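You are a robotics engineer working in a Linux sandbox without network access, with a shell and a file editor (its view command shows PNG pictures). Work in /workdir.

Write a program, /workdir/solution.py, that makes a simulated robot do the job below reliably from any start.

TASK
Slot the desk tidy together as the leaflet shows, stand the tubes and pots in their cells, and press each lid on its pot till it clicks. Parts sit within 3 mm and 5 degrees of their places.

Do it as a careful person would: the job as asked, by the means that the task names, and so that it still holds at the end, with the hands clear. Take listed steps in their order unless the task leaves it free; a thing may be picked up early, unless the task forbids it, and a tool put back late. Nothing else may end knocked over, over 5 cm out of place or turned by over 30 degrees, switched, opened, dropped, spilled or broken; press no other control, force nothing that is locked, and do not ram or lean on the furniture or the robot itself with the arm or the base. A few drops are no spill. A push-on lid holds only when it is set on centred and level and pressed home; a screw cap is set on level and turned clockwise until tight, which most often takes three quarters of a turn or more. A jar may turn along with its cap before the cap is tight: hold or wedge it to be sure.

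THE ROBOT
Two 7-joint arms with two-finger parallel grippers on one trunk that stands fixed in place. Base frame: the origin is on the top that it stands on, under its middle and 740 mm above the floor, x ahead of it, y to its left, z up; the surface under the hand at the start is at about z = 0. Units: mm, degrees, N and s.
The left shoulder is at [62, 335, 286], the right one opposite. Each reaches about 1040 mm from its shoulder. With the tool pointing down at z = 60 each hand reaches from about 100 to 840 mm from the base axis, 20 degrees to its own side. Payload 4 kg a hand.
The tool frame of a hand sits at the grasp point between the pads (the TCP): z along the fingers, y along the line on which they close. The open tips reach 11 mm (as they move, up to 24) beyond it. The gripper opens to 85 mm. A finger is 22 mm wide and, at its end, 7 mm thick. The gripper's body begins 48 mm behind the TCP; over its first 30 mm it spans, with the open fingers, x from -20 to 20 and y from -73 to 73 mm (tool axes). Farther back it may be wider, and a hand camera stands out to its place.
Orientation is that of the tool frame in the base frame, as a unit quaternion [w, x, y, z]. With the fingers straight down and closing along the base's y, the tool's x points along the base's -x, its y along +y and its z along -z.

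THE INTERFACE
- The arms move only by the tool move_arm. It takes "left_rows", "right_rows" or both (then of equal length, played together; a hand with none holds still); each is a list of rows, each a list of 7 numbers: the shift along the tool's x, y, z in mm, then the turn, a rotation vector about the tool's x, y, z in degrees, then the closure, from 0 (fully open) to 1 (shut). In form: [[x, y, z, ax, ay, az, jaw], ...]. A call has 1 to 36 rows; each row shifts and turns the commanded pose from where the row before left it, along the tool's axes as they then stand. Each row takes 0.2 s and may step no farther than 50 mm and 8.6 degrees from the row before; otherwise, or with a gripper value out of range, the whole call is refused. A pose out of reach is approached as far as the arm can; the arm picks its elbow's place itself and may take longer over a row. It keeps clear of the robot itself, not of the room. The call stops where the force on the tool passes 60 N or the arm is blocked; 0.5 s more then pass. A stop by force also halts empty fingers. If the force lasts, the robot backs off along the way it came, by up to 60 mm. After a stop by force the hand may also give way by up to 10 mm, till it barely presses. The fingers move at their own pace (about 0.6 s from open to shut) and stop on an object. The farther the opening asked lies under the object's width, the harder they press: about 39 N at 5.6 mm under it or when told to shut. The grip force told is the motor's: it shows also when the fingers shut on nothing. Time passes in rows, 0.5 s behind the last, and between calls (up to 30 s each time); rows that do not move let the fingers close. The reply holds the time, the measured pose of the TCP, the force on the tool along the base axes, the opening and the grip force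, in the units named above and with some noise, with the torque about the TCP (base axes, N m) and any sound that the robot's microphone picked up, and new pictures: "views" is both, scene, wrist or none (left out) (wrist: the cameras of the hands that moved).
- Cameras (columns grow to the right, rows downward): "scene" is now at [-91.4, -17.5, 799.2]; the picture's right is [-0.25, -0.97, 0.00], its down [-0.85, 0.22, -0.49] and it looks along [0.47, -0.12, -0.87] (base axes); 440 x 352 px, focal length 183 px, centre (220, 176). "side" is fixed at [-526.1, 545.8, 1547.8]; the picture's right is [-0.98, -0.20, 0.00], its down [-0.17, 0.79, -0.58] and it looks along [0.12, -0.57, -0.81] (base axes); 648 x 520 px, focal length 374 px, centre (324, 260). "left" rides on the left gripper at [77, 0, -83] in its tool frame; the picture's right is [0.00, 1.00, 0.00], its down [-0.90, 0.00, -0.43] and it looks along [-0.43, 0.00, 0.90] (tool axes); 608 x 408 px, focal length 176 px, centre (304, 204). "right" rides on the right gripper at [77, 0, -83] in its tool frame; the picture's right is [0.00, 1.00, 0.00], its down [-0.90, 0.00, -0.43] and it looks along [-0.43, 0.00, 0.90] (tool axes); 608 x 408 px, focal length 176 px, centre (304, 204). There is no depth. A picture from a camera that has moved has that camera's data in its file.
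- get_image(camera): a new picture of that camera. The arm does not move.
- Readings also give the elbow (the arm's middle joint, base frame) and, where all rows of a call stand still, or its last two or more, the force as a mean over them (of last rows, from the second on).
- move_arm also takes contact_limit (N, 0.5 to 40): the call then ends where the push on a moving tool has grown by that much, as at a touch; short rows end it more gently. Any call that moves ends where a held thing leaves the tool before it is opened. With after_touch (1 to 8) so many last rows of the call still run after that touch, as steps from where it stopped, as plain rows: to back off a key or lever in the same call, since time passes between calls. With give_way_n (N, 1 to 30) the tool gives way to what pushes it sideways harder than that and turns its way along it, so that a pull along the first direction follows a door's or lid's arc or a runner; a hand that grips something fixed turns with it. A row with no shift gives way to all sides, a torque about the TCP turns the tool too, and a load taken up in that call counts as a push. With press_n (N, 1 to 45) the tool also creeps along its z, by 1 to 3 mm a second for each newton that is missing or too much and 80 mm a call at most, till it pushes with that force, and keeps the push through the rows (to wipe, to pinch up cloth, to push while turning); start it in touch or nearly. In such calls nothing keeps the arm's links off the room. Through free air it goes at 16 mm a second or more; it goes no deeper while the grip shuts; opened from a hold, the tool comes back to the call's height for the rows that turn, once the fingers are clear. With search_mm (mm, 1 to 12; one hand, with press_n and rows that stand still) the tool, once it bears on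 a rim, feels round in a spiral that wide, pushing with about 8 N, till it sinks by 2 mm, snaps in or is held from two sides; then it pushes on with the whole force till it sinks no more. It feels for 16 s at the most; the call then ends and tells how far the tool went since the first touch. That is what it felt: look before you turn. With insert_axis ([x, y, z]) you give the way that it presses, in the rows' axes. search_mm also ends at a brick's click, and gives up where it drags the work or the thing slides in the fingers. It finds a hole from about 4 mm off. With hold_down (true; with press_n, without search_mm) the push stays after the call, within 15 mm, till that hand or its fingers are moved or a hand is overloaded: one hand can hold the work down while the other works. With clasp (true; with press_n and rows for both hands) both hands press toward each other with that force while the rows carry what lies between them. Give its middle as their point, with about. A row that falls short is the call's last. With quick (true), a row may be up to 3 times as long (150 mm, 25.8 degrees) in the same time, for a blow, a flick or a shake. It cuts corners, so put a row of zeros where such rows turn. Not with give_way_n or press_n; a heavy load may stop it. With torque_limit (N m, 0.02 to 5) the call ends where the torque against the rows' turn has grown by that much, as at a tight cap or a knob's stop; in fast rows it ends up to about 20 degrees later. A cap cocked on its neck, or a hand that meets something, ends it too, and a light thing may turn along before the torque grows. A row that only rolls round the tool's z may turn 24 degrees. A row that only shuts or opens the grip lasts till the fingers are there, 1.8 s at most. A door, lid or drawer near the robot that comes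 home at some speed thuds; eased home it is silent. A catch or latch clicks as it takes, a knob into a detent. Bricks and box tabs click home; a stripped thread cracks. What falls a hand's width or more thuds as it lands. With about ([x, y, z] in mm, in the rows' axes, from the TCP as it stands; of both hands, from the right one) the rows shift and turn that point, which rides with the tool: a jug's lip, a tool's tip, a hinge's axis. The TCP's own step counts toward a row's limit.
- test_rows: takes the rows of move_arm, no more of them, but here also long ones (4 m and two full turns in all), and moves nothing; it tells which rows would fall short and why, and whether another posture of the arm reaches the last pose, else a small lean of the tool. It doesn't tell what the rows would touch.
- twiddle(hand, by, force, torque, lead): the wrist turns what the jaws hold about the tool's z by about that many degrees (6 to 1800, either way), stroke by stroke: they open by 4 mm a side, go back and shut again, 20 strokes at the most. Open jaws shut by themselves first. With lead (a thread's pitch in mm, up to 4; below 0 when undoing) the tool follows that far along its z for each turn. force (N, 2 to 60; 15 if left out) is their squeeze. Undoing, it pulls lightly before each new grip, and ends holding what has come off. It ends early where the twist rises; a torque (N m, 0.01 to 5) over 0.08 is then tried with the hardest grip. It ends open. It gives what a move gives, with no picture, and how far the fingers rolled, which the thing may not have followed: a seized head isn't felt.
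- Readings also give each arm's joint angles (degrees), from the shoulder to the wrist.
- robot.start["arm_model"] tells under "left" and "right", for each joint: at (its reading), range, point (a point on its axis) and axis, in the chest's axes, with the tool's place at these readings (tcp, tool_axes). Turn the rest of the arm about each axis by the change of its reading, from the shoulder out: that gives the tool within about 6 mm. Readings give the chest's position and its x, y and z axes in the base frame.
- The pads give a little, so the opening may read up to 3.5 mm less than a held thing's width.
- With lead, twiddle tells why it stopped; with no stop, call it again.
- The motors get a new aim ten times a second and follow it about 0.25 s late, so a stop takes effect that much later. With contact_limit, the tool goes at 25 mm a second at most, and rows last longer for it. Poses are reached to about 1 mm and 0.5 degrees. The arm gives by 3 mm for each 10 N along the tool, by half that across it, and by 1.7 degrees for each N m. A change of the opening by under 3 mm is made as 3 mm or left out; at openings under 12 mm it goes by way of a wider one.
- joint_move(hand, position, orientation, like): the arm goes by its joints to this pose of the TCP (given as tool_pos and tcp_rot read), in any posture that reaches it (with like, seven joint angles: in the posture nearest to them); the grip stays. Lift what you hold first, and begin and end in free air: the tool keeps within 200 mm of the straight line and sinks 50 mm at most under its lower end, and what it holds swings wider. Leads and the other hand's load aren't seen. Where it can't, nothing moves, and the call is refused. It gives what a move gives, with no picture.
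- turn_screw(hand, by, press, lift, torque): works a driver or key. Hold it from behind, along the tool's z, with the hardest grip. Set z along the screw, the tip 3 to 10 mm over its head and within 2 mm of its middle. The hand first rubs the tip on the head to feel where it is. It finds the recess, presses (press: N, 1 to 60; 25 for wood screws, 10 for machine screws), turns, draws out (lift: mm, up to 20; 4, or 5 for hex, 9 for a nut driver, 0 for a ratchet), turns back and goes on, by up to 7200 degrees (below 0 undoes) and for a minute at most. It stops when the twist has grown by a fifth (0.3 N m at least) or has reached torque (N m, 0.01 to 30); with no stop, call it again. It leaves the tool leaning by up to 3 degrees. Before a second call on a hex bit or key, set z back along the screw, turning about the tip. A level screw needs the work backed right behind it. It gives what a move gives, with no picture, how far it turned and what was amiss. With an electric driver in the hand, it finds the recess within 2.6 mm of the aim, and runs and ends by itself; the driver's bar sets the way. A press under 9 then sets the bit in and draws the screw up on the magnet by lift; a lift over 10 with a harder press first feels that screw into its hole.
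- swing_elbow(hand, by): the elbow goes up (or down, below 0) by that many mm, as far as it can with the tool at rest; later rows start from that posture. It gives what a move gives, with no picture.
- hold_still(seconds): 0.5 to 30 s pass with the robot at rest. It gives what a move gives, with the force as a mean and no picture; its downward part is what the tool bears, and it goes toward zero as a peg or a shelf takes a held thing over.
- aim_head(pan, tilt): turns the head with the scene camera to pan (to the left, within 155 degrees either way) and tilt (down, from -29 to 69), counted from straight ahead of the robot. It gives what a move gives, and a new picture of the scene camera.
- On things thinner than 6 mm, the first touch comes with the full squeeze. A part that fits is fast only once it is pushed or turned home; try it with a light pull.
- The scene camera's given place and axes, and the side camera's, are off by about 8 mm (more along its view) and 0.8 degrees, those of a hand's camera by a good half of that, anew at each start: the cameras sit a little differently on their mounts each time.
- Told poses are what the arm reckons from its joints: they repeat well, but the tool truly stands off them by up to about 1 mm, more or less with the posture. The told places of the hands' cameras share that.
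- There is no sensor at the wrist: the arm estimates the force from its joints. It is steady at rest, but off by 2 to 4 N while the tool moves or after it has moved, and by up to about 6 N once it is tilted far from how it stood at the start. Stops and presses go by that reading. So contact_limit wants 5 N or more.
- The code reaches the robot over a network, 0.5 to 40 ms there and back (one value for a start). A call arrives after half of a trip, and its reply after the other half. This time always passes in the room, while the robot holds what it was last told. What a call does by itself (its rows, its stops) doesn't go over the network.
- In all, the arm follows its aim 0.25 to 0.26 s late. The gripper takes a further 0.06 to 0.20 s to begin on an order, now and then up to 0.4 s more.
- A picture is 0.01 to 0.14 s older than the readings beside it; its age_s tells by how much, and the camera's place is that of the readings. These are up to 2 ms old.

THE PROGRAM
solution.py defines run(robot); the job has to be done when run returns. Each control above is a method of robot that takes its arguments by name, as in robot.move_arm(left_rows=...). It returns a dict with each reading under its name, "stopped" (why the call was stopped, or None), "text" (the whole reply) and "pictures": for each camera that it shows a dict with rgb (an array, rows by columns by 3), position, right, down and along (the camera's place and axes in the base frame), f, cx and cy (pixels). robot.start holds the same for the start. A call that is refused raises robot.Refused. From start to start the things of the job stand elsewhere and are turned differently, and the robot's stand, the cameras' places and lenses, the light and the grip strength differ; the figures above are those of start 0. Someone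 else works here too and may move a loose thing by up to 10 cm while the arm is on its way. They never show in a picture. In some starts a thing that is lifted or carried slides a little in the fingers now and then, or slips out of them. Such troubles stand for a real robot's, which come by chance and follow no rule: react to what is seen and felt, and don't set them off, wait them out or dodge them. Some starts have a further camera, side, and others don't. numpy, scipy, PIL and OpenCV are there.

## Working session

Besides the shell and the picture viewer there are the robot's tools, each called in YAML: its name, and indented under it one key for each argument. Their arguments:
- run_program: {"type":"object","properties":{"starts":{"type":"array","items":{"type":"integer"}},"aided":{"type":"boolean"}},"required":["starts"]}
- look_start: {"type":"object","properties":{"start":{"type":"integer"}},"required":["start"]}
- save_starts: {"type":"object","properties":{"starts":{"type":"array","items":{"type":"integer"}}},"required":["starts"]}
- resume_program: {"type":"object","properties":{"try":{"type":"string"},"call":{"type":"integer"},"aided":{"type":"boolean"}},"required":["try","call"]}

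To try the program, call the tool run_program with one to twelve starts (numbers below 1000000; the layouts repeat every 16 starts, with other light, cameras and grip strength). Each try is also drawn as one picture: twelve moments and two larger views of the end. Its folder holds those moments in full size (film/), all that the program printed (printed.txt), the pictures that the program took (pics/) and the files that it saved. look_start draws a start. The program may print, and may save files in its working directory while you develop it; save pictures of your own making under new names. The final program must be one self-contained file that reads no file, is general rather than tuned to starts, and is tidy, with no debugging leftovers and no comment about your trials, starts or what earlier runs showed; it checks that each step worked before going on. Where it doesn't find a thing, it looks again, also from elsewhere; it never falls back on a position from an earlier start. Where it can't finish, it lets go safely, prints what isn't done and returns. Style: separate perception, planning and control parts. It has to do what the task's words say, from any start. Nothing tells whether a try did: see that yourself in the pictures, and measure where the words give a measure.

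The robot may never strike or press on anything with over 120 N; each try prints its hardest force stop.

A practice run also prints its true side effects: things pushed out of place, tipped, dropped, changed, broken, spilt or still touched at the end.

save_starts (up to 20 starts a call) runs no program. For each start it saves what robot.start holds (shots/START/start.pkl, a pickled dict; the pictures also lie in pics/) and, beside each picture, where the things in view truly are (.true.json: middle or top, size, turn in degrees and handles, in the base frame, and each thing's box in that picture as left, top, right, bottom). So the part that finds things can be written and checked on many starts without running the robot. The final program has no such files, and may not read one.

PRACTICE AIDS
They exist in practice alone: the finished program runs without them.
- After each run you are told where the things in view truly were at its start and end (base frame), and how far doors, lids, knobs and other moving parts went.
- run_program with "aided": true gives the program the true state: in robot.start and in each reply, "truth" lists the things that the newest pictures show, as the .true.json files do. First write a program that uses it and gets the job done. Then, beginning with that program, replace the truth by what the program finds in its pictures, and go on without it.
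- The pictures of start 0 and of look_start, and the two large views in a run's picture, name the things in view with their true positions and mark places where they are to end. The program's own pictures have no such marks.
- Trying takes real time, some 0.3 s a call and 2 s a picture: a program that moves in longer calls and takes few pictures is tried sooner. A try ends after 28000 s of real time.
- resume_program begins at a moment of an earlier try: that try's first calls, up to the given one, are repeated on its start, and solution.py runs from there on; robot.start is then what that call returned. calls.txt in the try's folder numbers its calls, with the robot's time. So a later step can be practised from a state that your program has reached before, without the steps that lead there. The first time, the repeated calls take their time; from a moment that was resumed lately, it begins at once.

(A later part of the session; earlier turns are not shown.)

```bash
cd /workdir; cp -r dev/src /tmp/src_022; for s in 68 71; do echo == $s; dev/lg.sh 022_start$s | sed -n '/PART red pot /,$p' | grep -vE 'track|found|calibrated|swing|confirm|inspect|DROPPED| grip |heard: snap' | sed -E 's/ F\[[^]]*\]//' | cut -c1-140 | head -105; done
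```

```text
== 68
586 v89 PART red pot right 18 [0 0 72.6] 0 260.0 270.0
601 v91 EVENT drop red pot 1 [361 -192.9 197.8]
640 v96 searched red pot 0.76 [277.7 -188.3 22.3] 90 err[0.4 0.3 -0.7] tilt90
640 v96 PINCH red pot right 14 [332.3 -188.3 31] lean45 w44.0 to0
654 v96 pinching [331.7 -188.3 31.3] op55.2 off [-0.6 0 0.3]
655 v96 pinched [331.8 -188.2 31.4] op40.8 off [-0.5 0.1 0.4]
669 v96 set down [567.2 -297.8 54.9] op40.8 TOUCH [567.3 -298 54.1]
699 v101 searched red pot 0.77 [574.8 -292 0] 0 err[0.2 0 0] tilt180
699 v101 PART red pot right 18 [0 0 72.6] 0 270.0 270.0
726 v106 seated [0.1 -0.9 -0.1] 0.0 [184.3 -93.1 87.4] op42.8 held err[-1 -0.2 2.1] tilt180
736 v107 PART orange pot left 28 [0 0 72.6] 0 350.0 310.0
759 v109 EVENT drop orange pot 3 [166.1 -218.7 236.1]
784 v114 searched orange pot 0.91 [163.5 -216.4 0] 0 err[0.5 0.4 0] tilt0
784 v114 PART orange pot left 23 [0 0 72.6] 0 350.0 310.0
814 v119 seated [1.2 -0.6 -0.6] 0.1 [198.9 -38.6 87.7] op43.2 held err[0.4 0.5 0.6] tilt0
831 v120 shifted [196.2 -40.1 87.7] op43.2 [-1.3 -0.7 0]
838 v121 PART yellow pot right 28 [0 0 72.6] 0 160.0 140.0
863 v123 EVENT drop yellow pot 8 [267.7 -125.4 235.1]
900 v128 searched yellow pot 0.79 [276.7 -146.8 0] 0 err[-0.7 -0.2 0] tilt0
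900 v128 PART yellow pot right 22 [0 0 72.6] 0 170.0 130.0
927 v133 seated [0.5 0.1 -0.1] 0.1 [213.6 15.7 87.9] op43.2 held err[-0.3 -0.1 0.1] tilt0
944 v134 shifted [210.8 14.1 88.1] op43.2 [-1.5 -1.1 0]
950 v135 PART red pot lid right 8 [0 0 38.2] 0 210.0 120.0
963 v137 EVENT drop red pot lid 3 [160 185 199.9]
985 v142 searched red pot lid 0.57 [145 198.3 0] 0 err[0 -0.3 0] tilt0
985 v142 PART red pot lid right 9 [0 0 38.2] 0 230.0 120.0
1008 v146 touch [183.9 -92.9 116.2] op14.0 TOUCH (([-0.2, 0.5, 7]), 0.29632256615690317)
1012 v146 press [184.4 -92.6 112.1] op14.4 (([0.4, 0.1, 2.9]), 0.13519924627983834)
1028 v146 ! None ['the right tool went since the first touch: [-5.7, -0.9, -1.1]'] [178.7 -93.3 110.5] [84 15 26 136 -13 30 -33]
1029 v146 press [178.2 -95.1 111.5] op14.4 (([-3.4, 5.5, 2.3]), 0.37786440913207403)
1041 v148 touch [184.3 -92.3 111.6] op14.4 TOUCH (([0.7, -0.3, 2.4]), 0.2477442996859569)
1044 v148 press [184.3 -92.9 111.4] op14.4 (([0.1, -0.5, 2.2]), 0.3045764065053987)
1062 v148 ! None ['the right tool went since the first touch: [5.1, 1.0, -0.2]'] [189.6 -91.4 110.3] [80 16 23 135 -12 30 -34]
1062 v148 press [189 -93.3 111] op14.4 (([1.2, -5.1, 1.8]), 0.37991693107442004)
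1078 v148 set down [145 197.6 36.3] op14.4 TOUCH [144.9 198.3 38.2]
1095 v153 searched red pot lid 0.60 [146.2 197.1 0] 0 err[-0.2 -0.1 0] tilt0
1095 v153 PART red pot lid right 9 [0 0 38.2] 0 350.0 260.0
1119 v157 touch [183.2 -92.4 114.3] op14.4 TOUCH (([0.1, 0 , 4.9]), 0.16209046610987068)
1123 v157 press [183 -92 110.7] op14.4 (([0.5, 0.4, 1.3]), 0.021634302977786582)
1140 v157 ! None ['the right tool went since the first touch: [0.7, -5.8, 0.1]'] [184 -98.5 110.5] [60 14 -1 136 1 29 93]
1141 v157 press [182.9 -98.7 111] op14.4 (([-5.8, -1.3, 1.6]), 0.23687685072137601)
1151 v159 touch [184 -92.9 111] op14.4 TOUCH (([0.1, 0.1, 1.6]), 0.27613831570608216)
1155 v159 press [184 -92.6 110.6] op14.4 (([0.4, 0.2, 1.2]), 0.18336643546689574)
1172 v159 ! None ['the right tool went since the first touch: [0.4, 5.5, 0.0]'] [184.3 -87.2 110.4] [57 16 -6 133 2 31 90]
1172 v159 press [184.7 -87.1 110.7] op14.4 (([5.5, 1.4, 1.3]), 0.9938642962502616)
1185 v159 set down [146.7 197.1 34.3] op14.4 [146.3 197.1 38.4]
1202 v164 searched red pot lid 0.60 [146.9 197 0] 0 err[0.1 0 0] tilt0
1202 v164 PART red pot lid right 9 [0 0 38.2] 0 0.0 270.0
1226 v168 touch [183.4 -92.3 114.1] op14.4 TOUCH (([0.6, 0.3, 5.2]), 0.130125530754052)
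1230 v168 press [183.5 -92.3 110.7] op14.4 (([0.7, 0.2, 1.8]), 0.1726222676683316)
1246 v168 ! None ['the right tool went since the first touch: [5.4, -1.4, 0.1]'] [188.9 -93.4 110.5] [54 15 -9 135 4 30 99]
1247 v168 press [188.8 -95.6 110.7] op14.4 (([-0.8, -5.7, 1.8]), 0.5719836670245683)
1258 v170 touch [184.9 -92.6 111] op14.4 TOUCH (([0 , -0.3, 2.1]), 0.3452006978708058)
1261 v170 press [184.6 -93 110.7] op14.4 (([-0.3, -0.1, 1.8]), 0.17371578612344607)
1278 v170 ! None ['the right tool went since the first touch: [-2.4, -4.4, 0.2]'] [182.2 -97.3 110.6] [51 15 -13 135 7 30 94]
1279 v170 press [181.1 -96.9 111] op14.4 (([-4.9, 2 , 2.1]), 0.47354597482001465)
1292 v170 set down [146.5 197.1 34.3] op14.4 TOUCH [146.9 197 37.9]
1309 v175 searched red pot lid 0.61 [146.3 196.7 0] 0 err[-0.3 0.3 0] tilt0
1309 v175 PART red pot lid right 8 [0 0 38.2] 0 350.0 260.0
1331 v179 touch [185.1 -92.3 115.3] op14.4 TOUCH (([1.3, -0.4, 5.7]), 0.6313647788187752)
1335 v179 press [185 -92.8 114.3] op14.4 (([0.4, -0.2, 4.7]), 0.1146052743162526)
1352 v179 ! None ['the right tool went since the first touch: [-2.9, 4.8, -1.7]'] [182.1 -88 112.3] [54 16 -11 134 6 31 85]
1353 v179 press [182 -86.9 112.8] op14.4 (([5.1, 4.2, 3.2]), 0.3477948404461258)
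1363 v181 touch [184.4 -93.3 111.8] op14.4 TOUCH (([0 , -0.3, 2.2]), 0.09909211512032845)
1366 v181 press [184.1 -94 110.7] op14.4 (([-0.6, -0.3, 1.1]), 0.11667780491197044)
1383 v181 ! None ['the right tool went since the first touch: [-4.5, -3.1, 0.2]'] [179.7 -97.1 110.5] [51 16 -14 135 8 30 83]
1384 v181 press [178.3 -96.8 111.2] op14.4 (([-5 , 4.5, 1.6]), 0.15240251970831928)
1397 v181 set down [146.3 197.3 34.2] op14.4 [146.3 196.7 38.6]
1416 v186 searched red pot lid 0.60 [146.5 196.4 0] 0 err[-0.5 0.6 0] tilt0
1416 v186 PART orange pot lid right 6 [0 0 38.2] 0 320.0 250.0
1430 v188 EVENT drop orange pot lid 3 [327.3 83.1 200.3]
1461 v193 searched orange pot lid 0.60 [328.1 81.7 0] 0 err[-0.1 0.3 0] tilt0
1461 v193 PART orange pot lid right 6 [0 0 38.2] 0 310.0 240.0
1486 v197 touch [198.4 -38.6 110.1] op14.8 TOUCH (([0.4, 0 , 1.1]), 0.12410258365204485)
1489 v197 press [198.1 -39.1 105.5] op14.8 (([-0.1, 0 , -3.5]), 0.1553230132994269)
1496 v198 PART yellow pot lid left 11 [0 0 38.2] 0 130.0 0.0
1512 v200 missed [507 273.6 37.7] op28.8 
1534 v205 searched yellow pot lid 0.75 [507 273.3 -0.1] 2 
1534 v205 PART yellow pot lid left 8 [0 0 38.2] 0 220.0 90.0
1552 v207 EVENT drop yellow pot lid 1 [506.1 274.9 164]
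1574 v212 searched yellow pot lid 0.79 [512.1 274.2 -1.1] 1 
1574 v212 PART yellow pot lid left 6 [0 0 38.2] 0 210.0 80.0
1604 v216 touch [211.8 15.9 110.1] op14.4 TOUCH (([0.3, 0.5, 1.2]), 0.28274339918647823)
1608 v216 press [211.7 16.1 106.2] op14.4 (([0.4, 0.4, -2.7]), 0.11849455558955732)
1626 v217 shifted [212.9 13.4 105.6] op14.4 [1.2 -2.1 0]
1656 v223 searched red pot lid 0.61 [146.4 196.4 0] 0 err[-0.4 0.6 0] tilt0
1656 v223 PART red pot lid right 9 [0 0 38.2] 0 350.0 260.0
1679 v227 touch [185.4 -89.9 115.1] op14.4 TOUCH (([0.6, -0.3, 6]), 0.02182899670912427)
1683 v227 press [185 -90.2 111.2] op14.4 (([0.4, -0.1, 2.1]), 0.2653739485724541)
1700 v227 ! None ['the right tool went since the first touch: [-3.0, -5.1, 0.3]'] [182 -95.3 111.3] [65 14 3 136 -1 29 93]
1701 v227 press [179.3 -98 111.2] op14.4 (([-9 , 3.5, 2.1]), 0.24881936048056136)
1713 v229 touch [185.1 -90.9 111.2] op14.4 TOUCH (([0.3, -0.1, 2.1]), 0.3024247906460353)
1717 v229 press [185.5 -90.9 111.3] op14.4 (([0.5, -0.5, 2.2]), 0.2360512071060356)
1734 v229 ! None ['the right tool went since the first touch: [2.9, -3.7, -0.2]'] [188.3 -94.4 110.9] [60 15 -1 135 1 29 92]
1735 v229 press [186.5 -97.2 111] op14.4 (([-5.2, -3 , 1.9]), 0.021316712306260272)
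1748 v229 set down [145.9 195.7 34.4] op14.4 TOUCH [146.6 196.4 38.1]
1766 v234 searched red pot lid 0.61 [145.7 195.3 0] 0 err[-0.7 0.7 0] tilt0
1766 v234 PART red pot lid right 8 [0 0 38.2] 0 350.0 260.0
1787 v238 touch [184.5 -90.6 115] op14.4 TOUCH (([0.3, 0.2, 5.8]), 0.21555875452772047)
1790 v238 press [184.6 -91 114.4] op14.8 (([0.2, -0.1, 5.2]), 0.2772697944352579)
1807 v238 ! None ['the right tool went since the first touch: [5.0, 2.0, -1.3]'] [189.7 -88.6 112.8] [58 16 -4 133 2 31 92]
1808 v238 press [190.6 -89.5 112.8] op14.8 (([3.2, -5.2, 3.6]), 0.24907001324019154)
1821 v240 touch [185 -90 112.3] op14.8 TOUCH (([0.2, -0.5, 3.1]), 0.4342412136761115)
1825 v240 press [185.4 -89.8 111.2] op14.4 (([0.3, -0.6, 2]), 0.021647462009429155)
1842 v240 ! None ['the right tool went since the first touch: [-5.4, 3.1, 0.3]'] [179.9 -86.7 111.2] [57 16 -9 133 6 31 85]
== 71
503 v90 PART red pot right 20 [0 0 73.6] 12 220.0 90.0
515 v92 EVENT drop red pot 2 [280.7 -210.5 235.8]
545 v97 searched red pot 0.81 [189.6 -206.8 20.4] 89 err[-0.9 0.6 -0.2] tilt90
545 v97 PINCH red pot right 17 [241.5 -223.7 29.9] lean45 w44.0 to0
562 v97 pinching [243.8 -224.4 33.5] op55.2 TOUCH off [2.3 -0.7 3.6]
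562 v97 missed [243.8 -224.4 33.5] op55.2 TOUCH
595 v102 searched red pot 0.83 [189.4 -206.5 20.4] 89 err[0.9 0 0.1] tilt90
595 v102 PINCH red pot right 38 [245.2 -224.8 34.2] lean45 w44.0 to0
607 v102 pinching [245 -224.1 34] op55.2 off [-0.2 0.7 -0.2]
609 v102 pinched [245.3 -224.2 34.2] op40.0 off [0.1 0.6 0]
623 v102 set down [478.1 -302.4 59.7] op40.0 TOUCH [477.9 -301.9 58.9]
651 v107 searched red pot 0.76 [486.9 -309.2 0] 0 err[0.1 0.2 0] tilt180
651 v107 PART red pot right 16 [0 0 72.6] 0 60.0 270.0
679 v112 seated [1.2 -0.3 0.6] 0.2 [299.7 71.1 87.5] op43.1 held err[1.3 0 0.5] tilt180
694 v113 shifted [302.9 71.8 88.5] op43.1 [2 0.3 0]
700 v114 PART orange pot right 23 [0 0 72.6] 0 170.0 310.0
714 v116 EVENT drop orange pot 2 [113.8 -47.2 234.9]
749 v121 searched orange pot 0.88 [113.9 -46.1 0] 0 err[0.1 0.1 0] tilt0
749 v121 PART orange pot right 23 [0 0 72.6] 0 300.0 310.0
780 v126 seated [-0.2 -0.3 0.9] 0.2 [297.6 16.3 87.6] op43.1 held err[0.3 0 1.2] tilt0
786 v127 PART yellow pot right 20 [0 0 72.6] 0 180.0 320.0
800 v129 EVENT drop yellow pot 10 [294.1 -39.3 235.2]
825 v134 searched yellow pot 0.12 [267.5 -41.1 73.8] 121 err[0.1 -0.3 -11.8] tilt58
855 v139 searched yellow pot 0.06 [310.7 -44.2 47.2] 58 err[0.1 0.6 0.6] tilt58
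886 v144 searched yellow pot 0.08 [265.6 -40 15] 0 err[18.4 -2 18] tilt58
918 v149 searched yellow pot 0.12 [264.1 -40.9 76.1] 122 err[0.1 0.3 -7.7] tilt58
947 v154 searched yellow pot 0.17 [310.7 -43.8 46.9] 58 err[-0.4 -0.1 0.8] tilt58
982 v159 searched yellow pot 0.10 [316 -19.5 15] 0 err[-32 -22.5 18] tilt58
1011 v164 searched yellow pot 0.04 [303.3 108.6 15] 0 err[-19.3 -150.6 18] tilt58
1054 v169 searched yellow pot 0.06 [358.1 461.3 18.5] 87 err[64.4 -327.6 355.5] tilt58
1089 v174 searched yellow pot 0.05 [410.8 79.4 15] 0 err[-126.8 -121.4 18] tilt58
1116 v179 searched yellow pot 0.15 [362.1 462.3 24.3] 84 err[-56.5 -239.5 417.8] tilt58
1143 v183 searched yellow pot 0.02 [502.6 -88.3 0] 0 err[-218.6 46.3 33] tilt58
1178 v188 searched yellow pot 0.14 [370.8 467.2 27.2] 95 err[-110 -72.5 469.8] tilt58
1207 v193 searched yellow pot 0.01 [585.8 -195.1 15] 0 err[-301.8 153.1 18] tilt58
1237 v198 searched yellow pot 0.32 [310.7 -44.1 46.9] 58 err[-0.1 -0.5 0.8] tilt58
1248 v198 END
```

```bash
cd /workdir/dev; cat > a.py <<'E'
from dd import *
ims=[]
for run,n in (((22,68),97),((22,68),102),((22,71),98),((22,71),108),((22,71),122),((22,71),140)):
    c=[c for c in cases([run]) if c.n==n][0]
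    t=c.truth; print(run,n,c.part.name,t)
    for v in c.views[:5]:
        p=v.project(np.array(t['centre'])); x,y=int(np.clip(p[0],48,560)),int(np.clip(p[1],36,372))
        ims.append(pic(v,2.6,(x-48,y-36,x+48,y+36),gain=1.3))
    ims+= [np.zeros_like(ims[0])]*(5-len(c.views[:5]))
save('/workdir/pics/m.png',ims,5)
E
python3 a.py
```

```text
(22, 68) 97 red pot {'name': 'red little pot', 'centre': [308.0, -188.0, 22.0], 'size': [44.0, 44.0, 62.0], 'yaw': -90.0, 'tilt': 90, 'foot_top_z': [-4.0, 47.0]}
(22, 68) 102 red pot {'name': 'red little pot', 'centre': [575.0, -292.0, 31.0], 'size': [44.0, 44.0, 62.0], 'yaw': -61.0, 'tilt': 180, 'foot_top_z': [0.0, 62.0]}
(22, 71) 98 red pot {'name': 'red little pot', 'centre': [219.0, -216.0, 22.0], 'size': [44.0, 44.0, 62.0], 'yaw': 72.0, 'tilt': 90, 'foot_top_z': [-9.0, 52.0]}
(22, 71) 108 red pot {'name': 'red little pot', 'centre': [487.0, -309.0, 31.0], 'size': [44.0, 44.0, 62.0], 'yaw': 86.0, 'tilt': 180, 'foot_top_z': [0.0, 62.0]}
(22, 71) 122 orange pot {'name': 'orange little pot', 'centre': [114.0, -46.0, 31.0], 'size': [44.0, 44.0, 62.0], 'yaw': -32.0, 'tilt': 0, 'foot_top_z': [0.0, 62.0]}
(22, 71) 140 yellow pot {'name': 'yellow little pot', 'centre': [284.0, -42.0, 64.0], 'size': [44.0, 44.0, 62.0], 'yaw': 91.0, 'tilt': 58, 'foot_top_z': [26.0, 102.0]}
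```

View /workdir/pics/m.png

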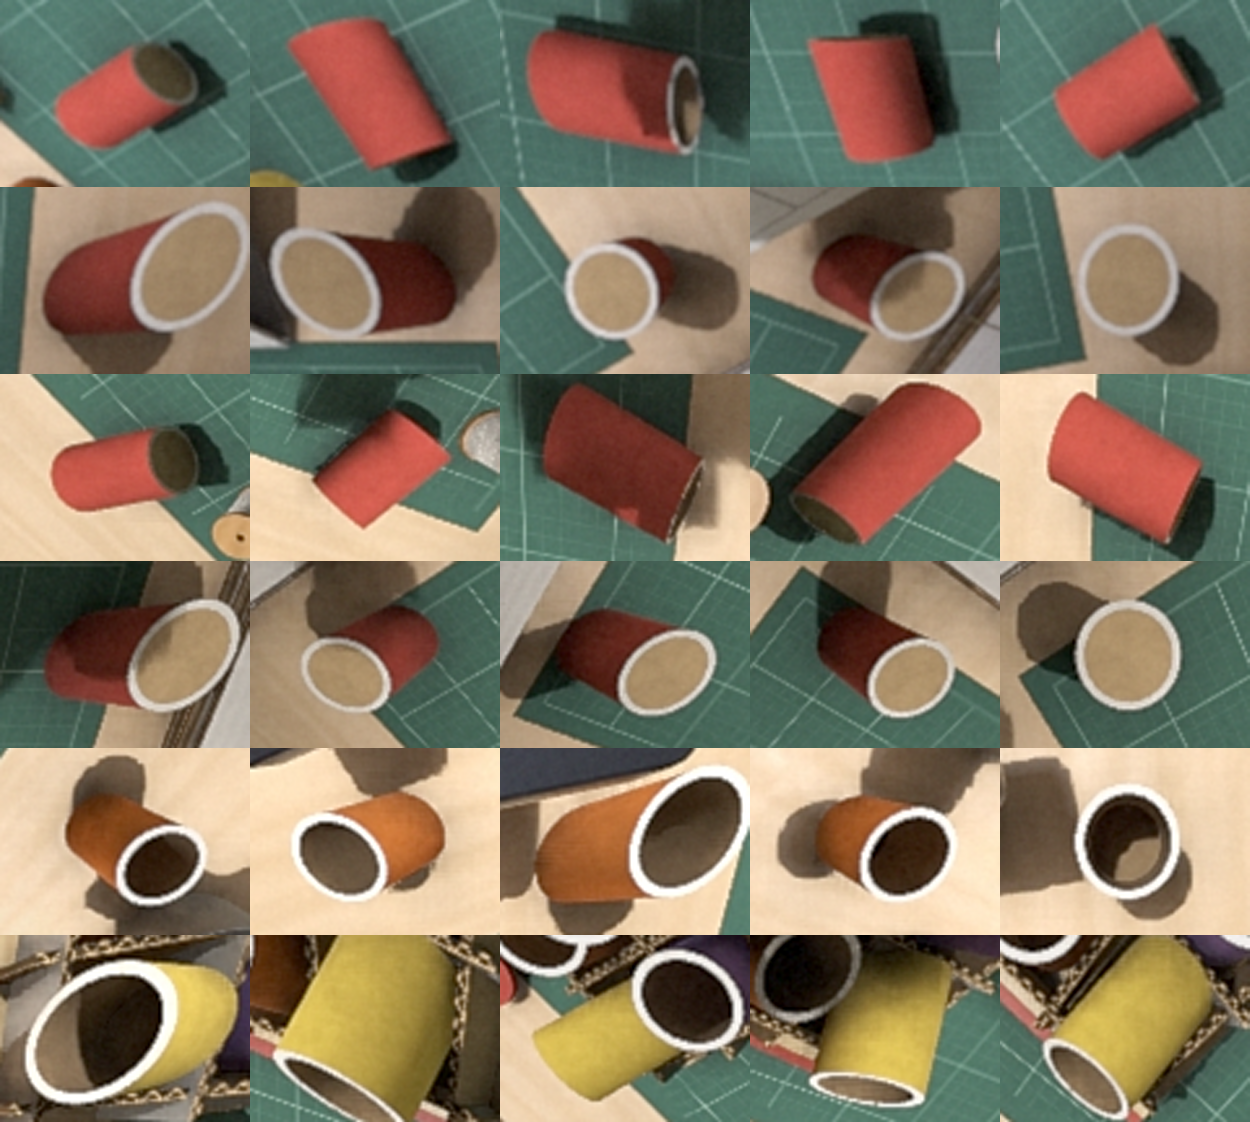

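```bash
cd /workdir; for s in 69 70; do echo == $s; dev/lg.sh 022_start$s | sed -n '/PART red pot /,$p' | grep -E 'EVENT|searched|PINCH|missed|set down' | sed -E 's/ F\[[^]]*\]//' | cut -c1-120 | awk '!/red pot lid 0.[56]/' | head -48; done
```

```text
== 69
545 v93 EVENT drop red pot 2 [457.5 -255.9 235]
569 v98 searched red pot 0.80 [493.2 -177.9 20.8] 90 err[-1.3 0.3 0.9] tilt90
569 v98 PINCH red pot right 15 [470 -227.3 29.3] lean45 w44.0 to0
597 v98 set down [362.7 -337.3 53.9] op40.9 TOUCH [362.7 -336.7 54.4]
632 v103 searched red pot 0.70 [360 -343.8 0] 0 err[0 -0.2 0] tilt180
692 v111 missed [142.5 -116.3 72.1] op58.3 
708 v116 searched orange pot 0.90 [105.8 -47.5 0] 0 err[0.2 0.5 0] tilt0
719 v120 searched orange pot 0.91 [105.8 -47.1 0] 0 err[0.2 0.1 0] tilt0
737 v122 EVENT drop orange pot 16 [272.3 -81 233.8]
769 v127 searched orange pot 0.87 [278.3 -80.2 15] 0 err[-0.3 0.2 0] tilt0
790 v129 missed [278.8 -79.1 88.5] op59.7 
816 v134 searched orange pot 0.89 [272.2 -80.7 15] 0 err[-0.2 0.7 0] tilt0
893 v143 EVENT drop yellow pot 3 [200.9 -262.7 235.1]
909 v147 searched yellow pot 0.78 [200.8 -260.8 0] 0 err[0.2 0.8 0] tilt0
952 v155 EVENT drop red pot lid 6 [226.3 28.7 200.2]
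972 v160 searched red pot lid 0.77 [220 44.5 -1.8] 1 err[-0.3 -0.1 1.8] tilt0
1072 v166 set down [219.3 43.8 37.4] op14.8 TOUCH [220.2 44.5 38.1]
1093 v171 searched red pot lid 0.74 [219.3 44 -1.8] 1 err[0.8 -0.2 1.8] tilt0
1190 v177 set down [219.2 44.7 37.9] op14.8 TOUCH [219.1 44 38.4]
1211 v182 searched red pot lid 0.77 [218.8 45.1 -1.9] 1 err[0.8 0.1 1.9] tilt0
1307 v188 set down [218.8 44.6 42.9] op13.9 TOUCH [218.6 45.1 38.8]
1330 v193 searched red pot lid 0.70 [219.1 44.7 -1.7] 1 err[-0.1 0.1 1.7] tilt0
1428 v199 set down [219.7 44.6 37.6] op14.8 TOUCH [218.8 44.7 38]
1451 v204 searched red pot lid 0.77 [220.2 44.8 -1.9] 1 err[0 0.2 1.9] tilt0
1473 v206 EVENT drop orange pot lid 3 [573.5 228.2 201.9]
1503 v211 searched orange pot lid 0.58 [576.3 228.2 0] 0 err[-0.3 -0.2 0] tilt0
1570 v219 EVENT drop yellow pot lid 3 [498.9 197.2 200.9]
1595 v224 searched yellow pot lid 0.73 [489.2 197.8 -1.6] 0 
1649 v234 searched red pot lid 0.79 [220.3 44.7 -1.9] 1 err[0.1 0 1.9] tilt0
1746 v240 set down [219.9 44.3 37.7] op14.8 TOUCH [220.4 44.7 37.9]
1773 v245 searched red pot lid 0.78 [219.9 44.5 -1.8] 1 err[0.2 0.3 1.8] tilt0
1871 v251 set down [219.1 45.1 38.2] op14.8 TOUCH [219.3 44.5 38.2]
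1894 v256 searched red pot lid 0.74 [219.5 45.1 -1.9] 1 err[-0.1 0.5 1.9] tilt0
1991 v262 set down [219.2 44.6 42.4] op14.5 TOUCH [219.7 45.1 38.5]
2012 v267 searched red pot lid 0.70 [219.7 44.7 -1.9] 1 err[0.3 -0.3 1.9] tilt0
2114 v273 set down [219 44.9 42.8] op14.5 TOUCH [219.6 44.7 39.1]
2135 v278 searched red pot lid 0.74 [218.8 45.4 -1.8] 1 err[-0.8 0.3 1.8] tilt0
2231 v284 set down [219.4 44.9 38.3] op14.8 TOUCH [218.8 45.4 38.1]
2254 v289 searched red pot lid 0.73 [219.7 45.3 -1.7] 1 err[-0.7 0.4 1.7] tilt0
== 70
566 v88 EVENT drop red pot 2 [243.3 -183.1 235.7]
588 v93 searched red pot 0.83 [242.5 -184 0] 0 err[-0.5 0 0] tilt0
641 v101 EVENT drop orange pot 7 [354.7 -117.7 236.6]
669 v106 searched orange pot 0.90 [382.4 -142.5 0] 0 err[0.6 -0.5 0] tilt0
720 v114 EVENT drop yellow pot 2 [353.4 -268.5 234.9]
746 v119 searched yellow pot 0.82 [440.1 -271.9 20.3] 89 err[-1.1 0.6 0.2] tilt90
746 v119 PINCH yellow pot left 18 [388.1 -273.3 31.5] lean30 w44.0 to0
784 v119 set down [360.9 -265.1 52.6] op42.4 TOUCH [360.1 -265.4 52.1]
812 v124 searched yellow pot 0.76 [354.3 -270.8 0] 0 err[-0.3 -0.2 0] tilt180
870 v132 EVENT drop red pot lid 4 [68.4 133.5 200.4]
959 v144 EVENT drop orange pot lid 14 [252.7 -7.4 200.7]
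992 v149 searched orange pot lid 0.10 [265.2 -300.8 0] 0 err[-11.2 294.8 75] tilt23
1023 v153 searched orange pot lid 0.19 [327.2 210 35.4] 125 err[-12.3 -151.3 -191.2] tilt23
1042 v155 EVENT drop yellow pot lid 2 [383.9 96.2 200.4]
1072 v160 searched yellow pot lid 0.66 [384.4 100.7 -1.6] 0 
1167 v166 set down [382.9 99.6 34.5] op14.8 [384 100.7 38.3]
1202 v171 searched yellow pot lid 0.71 [384 100.3 -1.8] 0 
1293 v177 set down [383.7 99.9 36.1] op14.8 TOUCH [384.5 100.3 38.7]
1327 v182 searched yellow pot lid 0.67 [384.9 100 -1.5] 0 
1422 v188 set down [385 98.8 34.3] op14.8 [384.6 100 38.6]
1457 v193 searched yellow pot lid 0.68 [385.2 98.7 -1.6] 0 
1547 v199 set down [385.3 98.3 34.6] op14.8 [385.4 98.7 37.9]
1586 v204 searched yellow pot lid 0.67 [384.7 98.6 -1.7] 0 
1614 v209 searched orange pot lid 0.06 [261.8 -291.6 0] 0 err[-6.8 285.6 75] tilt21
1648 v214 searched orange pot lid 0.10 [301.1 206.9 30.3] 119 err[-59.6 -8.2 -230.1] tilt21
1679 v219 searched orange pot lid 0.06 [415.3 250.9 0] 0 err[-160.3 -256.9 75] tilt21
1723 v224 searched orange pot lid 0.12 [168.6 74.8 15] 0 err[86.4 -80.8 60] tilt21
1745 v229 searched orange pot lid 0.21 [581.4 -119.4 0] 0 err[-326.4 113.4 75] tilt21
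1783 v234 searched orange pot lid 0.06 [565.2 -89.8 15] 0 err[-310.2 83.8 60] tilt21
1821 v239 searched orange pot lid 0.10 [574.7 -90 15] 0 err[-319.7 84 60] tilt21
1841 v241 searched orange pot lid 0.06 [-27.9 -394.4 16.2] 27 err[-474 -67.5 -95.7] tilt21
1875 v246 searched orange pot lid 0.10 [301.8 253.1 11.5] 18 err[-130.1 202.2 118.9] tilt21
1905 v249 searched orange pot lid 0.03 [234.9 314.1 15] 0 err[20.1 -320.1 60] tilt21
1940 v253 searched orange pot lid 0.09 [269.5 -290.2 35] 80 err[-32.8 286.1 16.1] tilt21
1955 v255 searched orange pot lid 0.13 [-39.9 -389.3 10.8] 36 err[-146.6 -454.2 -122.9] tilt21
1986 v260 searched orange pot lid 0.06 [583.6 -117.9 0] 0 err[-328.6 111.9 75] tilt21
2017 v264 searched orange pot lid 0.15 [192.2 -123.8 0] 0 err[62.8 117.8 75] tilt21
```

```bash
cd /workdir/dev; cat > b.py <<'E'
from dd import *
L=[((22,68),(97,102,115,129)),((22,71),(98,103,108,122,140)),((22,69),(99,104,117,128,148)),((22,70),(94,107,120,125))]
out=[]
for run,ns in L:
    for c in cases([run]):
        if c.n not in ns: continue
        t=c.truth; s=Scout.spot(types.SimpleNamespace(scene=c.scene),c.part,c.views,c.place); pose=s.pose
        if t['tilt'] in(90,180): pose=c.part.turned_over(pose)
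        print(run,c.n,c.part.name,t['tilt'],round(pose.tilt))
        B=c.scene.solids(but=[c.part])
        for z,sg in((0,-1),(62,1)):
            o=''
            for v in c.views:
                f=sg*unit(pose.local(v.camera.pos)-z*UP)[2]
                if f<.2: continue
                disc=v.colours(pose.apply(np.r_[circle(5,z,6),circle(11,z,12)]),B); rim=v.colours(pose.apply(circle(20.2,z,24)),B)
                if len(disc)<9 or len(rim)<9: continue
                r=np.log(disc[:,0]+6)-np.log(np.percentile(rim[:,0],75)+6)
                o+=f" f{f:.1f} {np.median(r):.2f}±{r.std():.2f}|"
            print('   ','foot' if z==0 else 'top ',o)
E
python3 b.py
```

```text
(22, 68) 97 red pot 90 90
    foot  f0.6 -0.69±0.10|
    top   f0.3 -0.91±0.44|
(22, 68) 102 red pot 180 180
    foot  f0.8 -0.27±0.02| f0.8 -0.24±0.02| f1.0 -0.26±0.02| f0.8 -0.28±0.17| f1.0 -0.27±0.02|
    top  
(22, 68) 115 orange pot 0 0
    foot 
    top   f0.8 -1.85±0.09| f0.8 -1.14±0.13| f0.8 -1.41±0.32| f0.9 -2.12±0.28| f1.0 -2.19±0.58|
(22, 68) 129 yellow pot 0 0
    foot 
    top   f0.8 -1.86±0.08| f0.7 -1.41±0.13| f0.9 -1.09±0.48| f0.9 -1.90±0.34| f1.0 -2.13±0.65|
(22, 71) 98 red pot 90 91
    foot  f0.6 -0.80±0.12| f0.3 -0.94±0.13|
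    top  
(22, 71) 103 red pot 90 91
    foot  f0.6 -0.86±0.12|
    top  
(22, 71) 108 red pot 180 180
    foot  f0.8 -0.29±0.11| f0.8 -0.28±0.03| f0.8 -0.24±0.02| f0.8 -0.30±0.02| f1.0 -0.29±0.02|
    top  
(22, 71) 122 orange pot 0 0
    foot 
    top   f0.8 -1.95±0.13| f0.8 -1.18±0.12| f0.8 -1.37±0.25| f0.8 -1.84±0.10| f1.0 -2.14±0.79|
(22, 71) 140 yellow pot 58 122
    foot  f0.9 -2.21±0.55| f0.3 -0.21±0.16| f0.3 0.00±0.08| f0.4 -0.01±0.20|
    top  
(22, 69) 99 red pot 90 90
    foot  f0.3 -0.55±0.08| f0.6 -0.44±0.08|
    top   f0.3 -1.28±0.25|
(22, 69) 104 red pot 180 180
    foot  f0.8 -0.25±0.02| f0.8 -0.77±0.25| f0.9 -0.27±0.02| f0.8 -0.25±0.02| f1.0 -0.27±0.02|
    top  
(22, 69) 117 orange pot 0 0
    foot 
    top   f0.9 -1.40±0.27| f0.9 -2.00±0.37| f0.7 -1.98±0.08| f0.7 -1.97±0.08| f0.9 -2.15±0.31|
(22, 69) 128 orange pot 0 0
    foot 
    top   f0.7 -1.54±0.13| f0.8 -1.41±0.19| f0.7 -2.02±0.08| f1.0 -2.29±0.76|
(22, 69) 148 yellow pot 0 0
    foot 
    top   f0.8 -2.02±0.11| f0.8 -1.24±0.13| f0.9 -2.16±0.32| f1.0 -2.53±0.67|
(22, 70) 94 red pot 0 0
    foot 
    top   f0.8 -1.93±0.12| f0.7 -0.98±0.15| f0.8 -1.43±0.40| f0.9 -1.95±0.14| f1.0 -2.61±0.42|
(22, 70) 107 orange pot 0 0
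    foot 
    top   f0.8 -1.97±0.07| f0.7 -1.06±0.15| f0.7 -1.09±0.19| f0.8 -1.90±0.05| f1.0 -1.75±0.67|
(22, 70) 120 yellow pot 90 91
    foot  f0.5 -0.36±0.07|
    top   f0.3 -1.63±0.25|
(22, 70) 125 yellow pot 180 180
    foot  f0.9 -0.21±0.02| f0.7 -0.08±0.02| f0.8 -0.35±0.26| f0.9 -0.88±0.30| f1.0 -0.21±0.02|
    top  
```

```bash
cd /workdir/dev; cat > a.py <<'E'
from ed import *
cut('27','''    if isinstance(part, Cup):
        bodies, top =''','def fit_any_way','''    if isinstance(part, Cup):
        bodies, ends = [cylinder(CUP_RADIUS, 0.0, part.height)], circle_edge(CUP_BORE, part.height * (eye[2] > 0.0), -1.0)
        plain = np.abs(unit(eye - ends.points)[:, 2]) > 0.2 if not 0.0 < eye[2] < part.height else []
    else:
        bodies = [cylinder(CUP_RADIUS, PLUG, LID_DISC), cylinder(CUP_BORE, 0.0, PLUG),
                  cylinder(KNOB_RADIUS, LID_DISC, part.height, 12)]
        ends = circle_edge(KNOB_RADIUS, part.height, 1.0, BLUE, KNOB, 20)
        plain = unit(eye - ends.points)[:, 2] > 0.2
    return silhouette(view, pose, bodies, ANY_CHANGE) + ends[plain]


''')
sub('27','def fit_held_by_edges','''def hollowness(views, pot, pose, blockers):
    """How far the views show a pot's top as a hole, which is dark or unevenly lit, and not as its even card foot."""
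    total = 0.0
    for view in views:
        facing = unit(pose.local(view.camera.pos) - pot.height * UP)[2]
        disc, rim = (np.log(view.colours(pose.apply(points + pot.height * UP), blockers)[:, 0] + 6.0)
                     for points in (np.r_[circle(5.0, 0.0, 6), circle(11.0, 0.0, 12)], circle(CUP_RADIUS - 1.8, 0.0, 24)))
        if facing > 0.2 and min(len(disc), len(rim)) > 8:
            total += facing * np.clip(np.percentile(rim, 75) - np.median(disc) + 2.0 * disc.std() - 1.25, -0.6, 0.6)
    return total


def right_way_up(views, cup, pose, last, scene):
    """Which end of a cup is its top: a pot's is open; a tube's is the higher one, or the farther from where it last was."""
    ways = (pose, cup.turned_over(pose))
    if cup in POTS:
        return max(ways, key=lambda way: hollowness(views, cup, way, scene.solids(but=[cup])))
    return min(ways, key=lambda way: np.linalg.norm(way.pos - last) + 10.0 * max(0.0, way.tilt - 95.0))


def fit_held_by_edges''')
sub('50','''        ways_up = [best.pose, part.turned_over(best.pose)] if part in TUBES else [best.pose]
        self.note_found(part, min(ways_up, key=lambda pose: np.linalg.norm(pose.pos - last) + 10.0 * max(0.0, pose.tilt - 95.0)))
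''','''        self.note_found(part, best.pose)
''')
sub('50','''        return max(sightings, key=lambda sighting: sighting.sureness)

    def search_near''','''        best = max(sightings, key=lambda sighting: sighting.sureness)
        if isinstance(part, Cup) and best.pose:
            best.pose = right_way_up(views, part, best.pose, self.strayed[part], self.scene)
        return best

    def search_near''')
sub('27','''    def __init__(self, view, scene):
        self.view, self.votes = view, None
''','''    def __init__(self, view, scene, look_alikes):
        self.view, self.votes = view, None
''')
cut('27','        trays, parts, leaflets =','        self.depth =','''        trays, parts, alike = (np.min([solid.entry(view.camera.pos, rays) for solid in solids], 0).clip(max=2000.0)
                               for solids in (map(Solid, scene.trays()), scene.solids(), look_alikes))
''')
sub('27',"np.uint8(np.minimum(parts, leaflets) < trays)","np.uint8(alike < np.minimum(trays, parts + 1.0))")
sub('27','''        self.witnesses = [Witness(view, scene) for view in views]
''','''        unlike = [other for other in PARTS if isinstance(other, Panel) and not isinstance(part, Panel)]
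        self.witnesses = [Witness(view, scene, [*scene.solids(but=unlike), *map(Solid, scene.leaflets())]) for view in views]
''')
E
python3 a.py; cat > b.py <<'E'
from dd import *
for run in [(22,s) for s in range(68,72)][int(sys.argv[1])::2]+[(21,64+int(sys.argv[1]))]:
    seen={}
    for c in cases([run]):
        t=c.truth
        if len(c.views)<2 or not t: continue
        k=(c.part.name,t['tilt']); seen[k]=seen.get(k,0)+1
        if seen[k]>(4 if 0<t['tilt']<90 else 1): continue
        s=Scout.spot(types.SimpleNamespace(scene=c.scene,strayed={c.part:c.place}),c.part,c.views,c.place)
        print(run,c.n,c.part.name,len(c.views),'dist',round(np.linalg.norm((t['centre']-c.place)[:2])),f'sure {s.sureness:.2f}','err',np.linalg.norm(s.pose.apply(c.part.middle)-t['centre']).round(1),round(s.pose.tilt),t['tilt'],s.pose.pos.round(),flush=True)
E
(python3 b.py 0 > /tmp/o0 2>&1 & python3 b.py 1 > /tmp/o1 2>&1; wait); cat /tmp/o0 /tmp/o1
```

```text
(22, 68) 97 red pot 5 dist 53 sure 0.77 err 0.9 91 90 [ 340. -188.   23.]
(22, 68) 102 red pot 5 dist 1 sure 0.77 err 0.2 180 180 [ 575. -292.   62.]
(22, 68) 115 orange pot 5 dist 3 sure 0.91 err 0.6 0 0 [ 164. -216.    0.]
(22, 68) 129 yellow pot 5 dist 23 sure 0.79 err 0.7 0 0 [ 277. -147.    0.]
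(22, 68) 143 red pot lid 5 dist 20 sure 0.57 err 0.3 0 0 [145. 198.   0.]
(22, 68) 194 orange pot lid 5 dist 1 sure 0.60 err 0.3 0 0 [328.  82.   0.]
(22, 70) 94 red pot 5 dist 2 sure 0.83 err 0.5 0 0 [ 242. -184.    0.]
(22, 70) 107 orange pot 5 dist 38 sure 0.90 err 0.8 0 0 [ 382. -142.    0.]
(22, 70) 120 yellow pot 5 dist 56 sure 0.79 err 1.1 90 90 [ 378. -274.   21.]
(22, 70) 125 yellow pot 5 dist 2 sure 0.76 err 0.3 180 180 [ 354. -271.   62.]
(22, 70) 138 red pot lid 5 dist 36 sure 0.57 err 0.3 0 0 [ 34. 144.   0.]
(22, 70) 150 orange pot lid 5 dist 2 sure 0.10 err 304.4 0 23 [ 265. -301.    0.]
(22, 70) 154 orange pot lid 4 dist 299 sure 0.19 err 244.1 125 23 [327. 210.  35.]
(22, 70) 210 orange pot lid 5 dist 3 sure 0.06 err 295.3 0 21 [ 262. -292.    0.]
(22, 70) 215 orange pot lid 5 dist 261 sure 0.10 err 237.9 119 21 [301. 207.  30.]
(22, 70) 220 orange pot lid 5 dist 64 sure 0.06 err 312.0 0 21 [415. 251.   0.]
(22, 70) 225 orange pot lid 5 dist 185 sure 0.12 err 132.7 0 21 [169.  75.  15.]
(21, 64) 75 purple tube 4 dist 79 sure 0.82 err 1.0 90 90 [  90. -237.   21.]
(21, 64) 89 purple tube 5 dist 3 sure 0.84 err 1.1 0 180 [469. -97.  15.]
(21, 64) 96 teal tube 5 dist 81 sure 0.62 err 1.7 89 90 [ 377. -354.   20.]
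(22, 69) 99 red pot 5 dist 54 sure 0.78 err 1.7 90 90 [ 467. -234.   21.]
(22, 69) 104 red pot 5 dist 1 sure 0.70 err 0.2 180 180 [ 360. -344.   62.]
(22, 69) 117 orange pot 5 dist 79 sure 0.90 err 0.5 0 0 [106. -47.   0.]
(22, 69) 148 yellow pot 4 dist 3 sure 0.78 err 0.8 0 0 [ 201. -261.    0.]
(22, 69) 161 red pot lid 5 dist 17 sure 0.78 err 1.8 1 0 [220.  45.  -2.]
(22, 69) 212 orange pot lid 5 dist 3 sure 0.58 err 0.4 0 0 [576. 228.   0.]
(22, 71) 98 red pot 5 dist 62 sure 0.80 err 1.0 91 90 [ 249. -226.   22.]
(22, 71) 108 red pot 5 dist 1 sure 0.76 err 0.3 180 180 [ 487. -309.   62.]
(22, 71) 122 orange pot 5 dist 1 sure 0.88 err 0.2 0 0 [114. -46.   0.]
(22, 71) 135 yellow pot 5 dist 10 sure 0.47 err 0.7 58 58 [311. -44.  47.]
(22, 71) 140 yellow pot 5 dist 10 sure 0.51 err 0.8 58 58 [311. -44.  47.]
(22, 71) 145 yellow pot 5 dist 66 sure 0.18 err 0.6 58 58 [311. -44.  48.]
(22, 71) 150 yellow pot 5 dist 20 sure 0.46 err 0.8 58 58 [311. -44.  47.]
(21, 65) 82 purple tube 5 dist 4 sure 0.58 err 0.7 0 0 [ 464. -233.    0.]
(21, 65) 96 teal tube 5 dist 172 sure 0.59 err 1.4 90 90 [   2. -249.   22.]
(21, 65) 103 blue tube 5 dist 195 sure 0.34 err 2.9 91 90 [202.  39.  20.]
(21, 65) 113 blue tube 5 dist 1 sure 0.53 err 1.0 0 0 [ 463. -233.    0.]
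```

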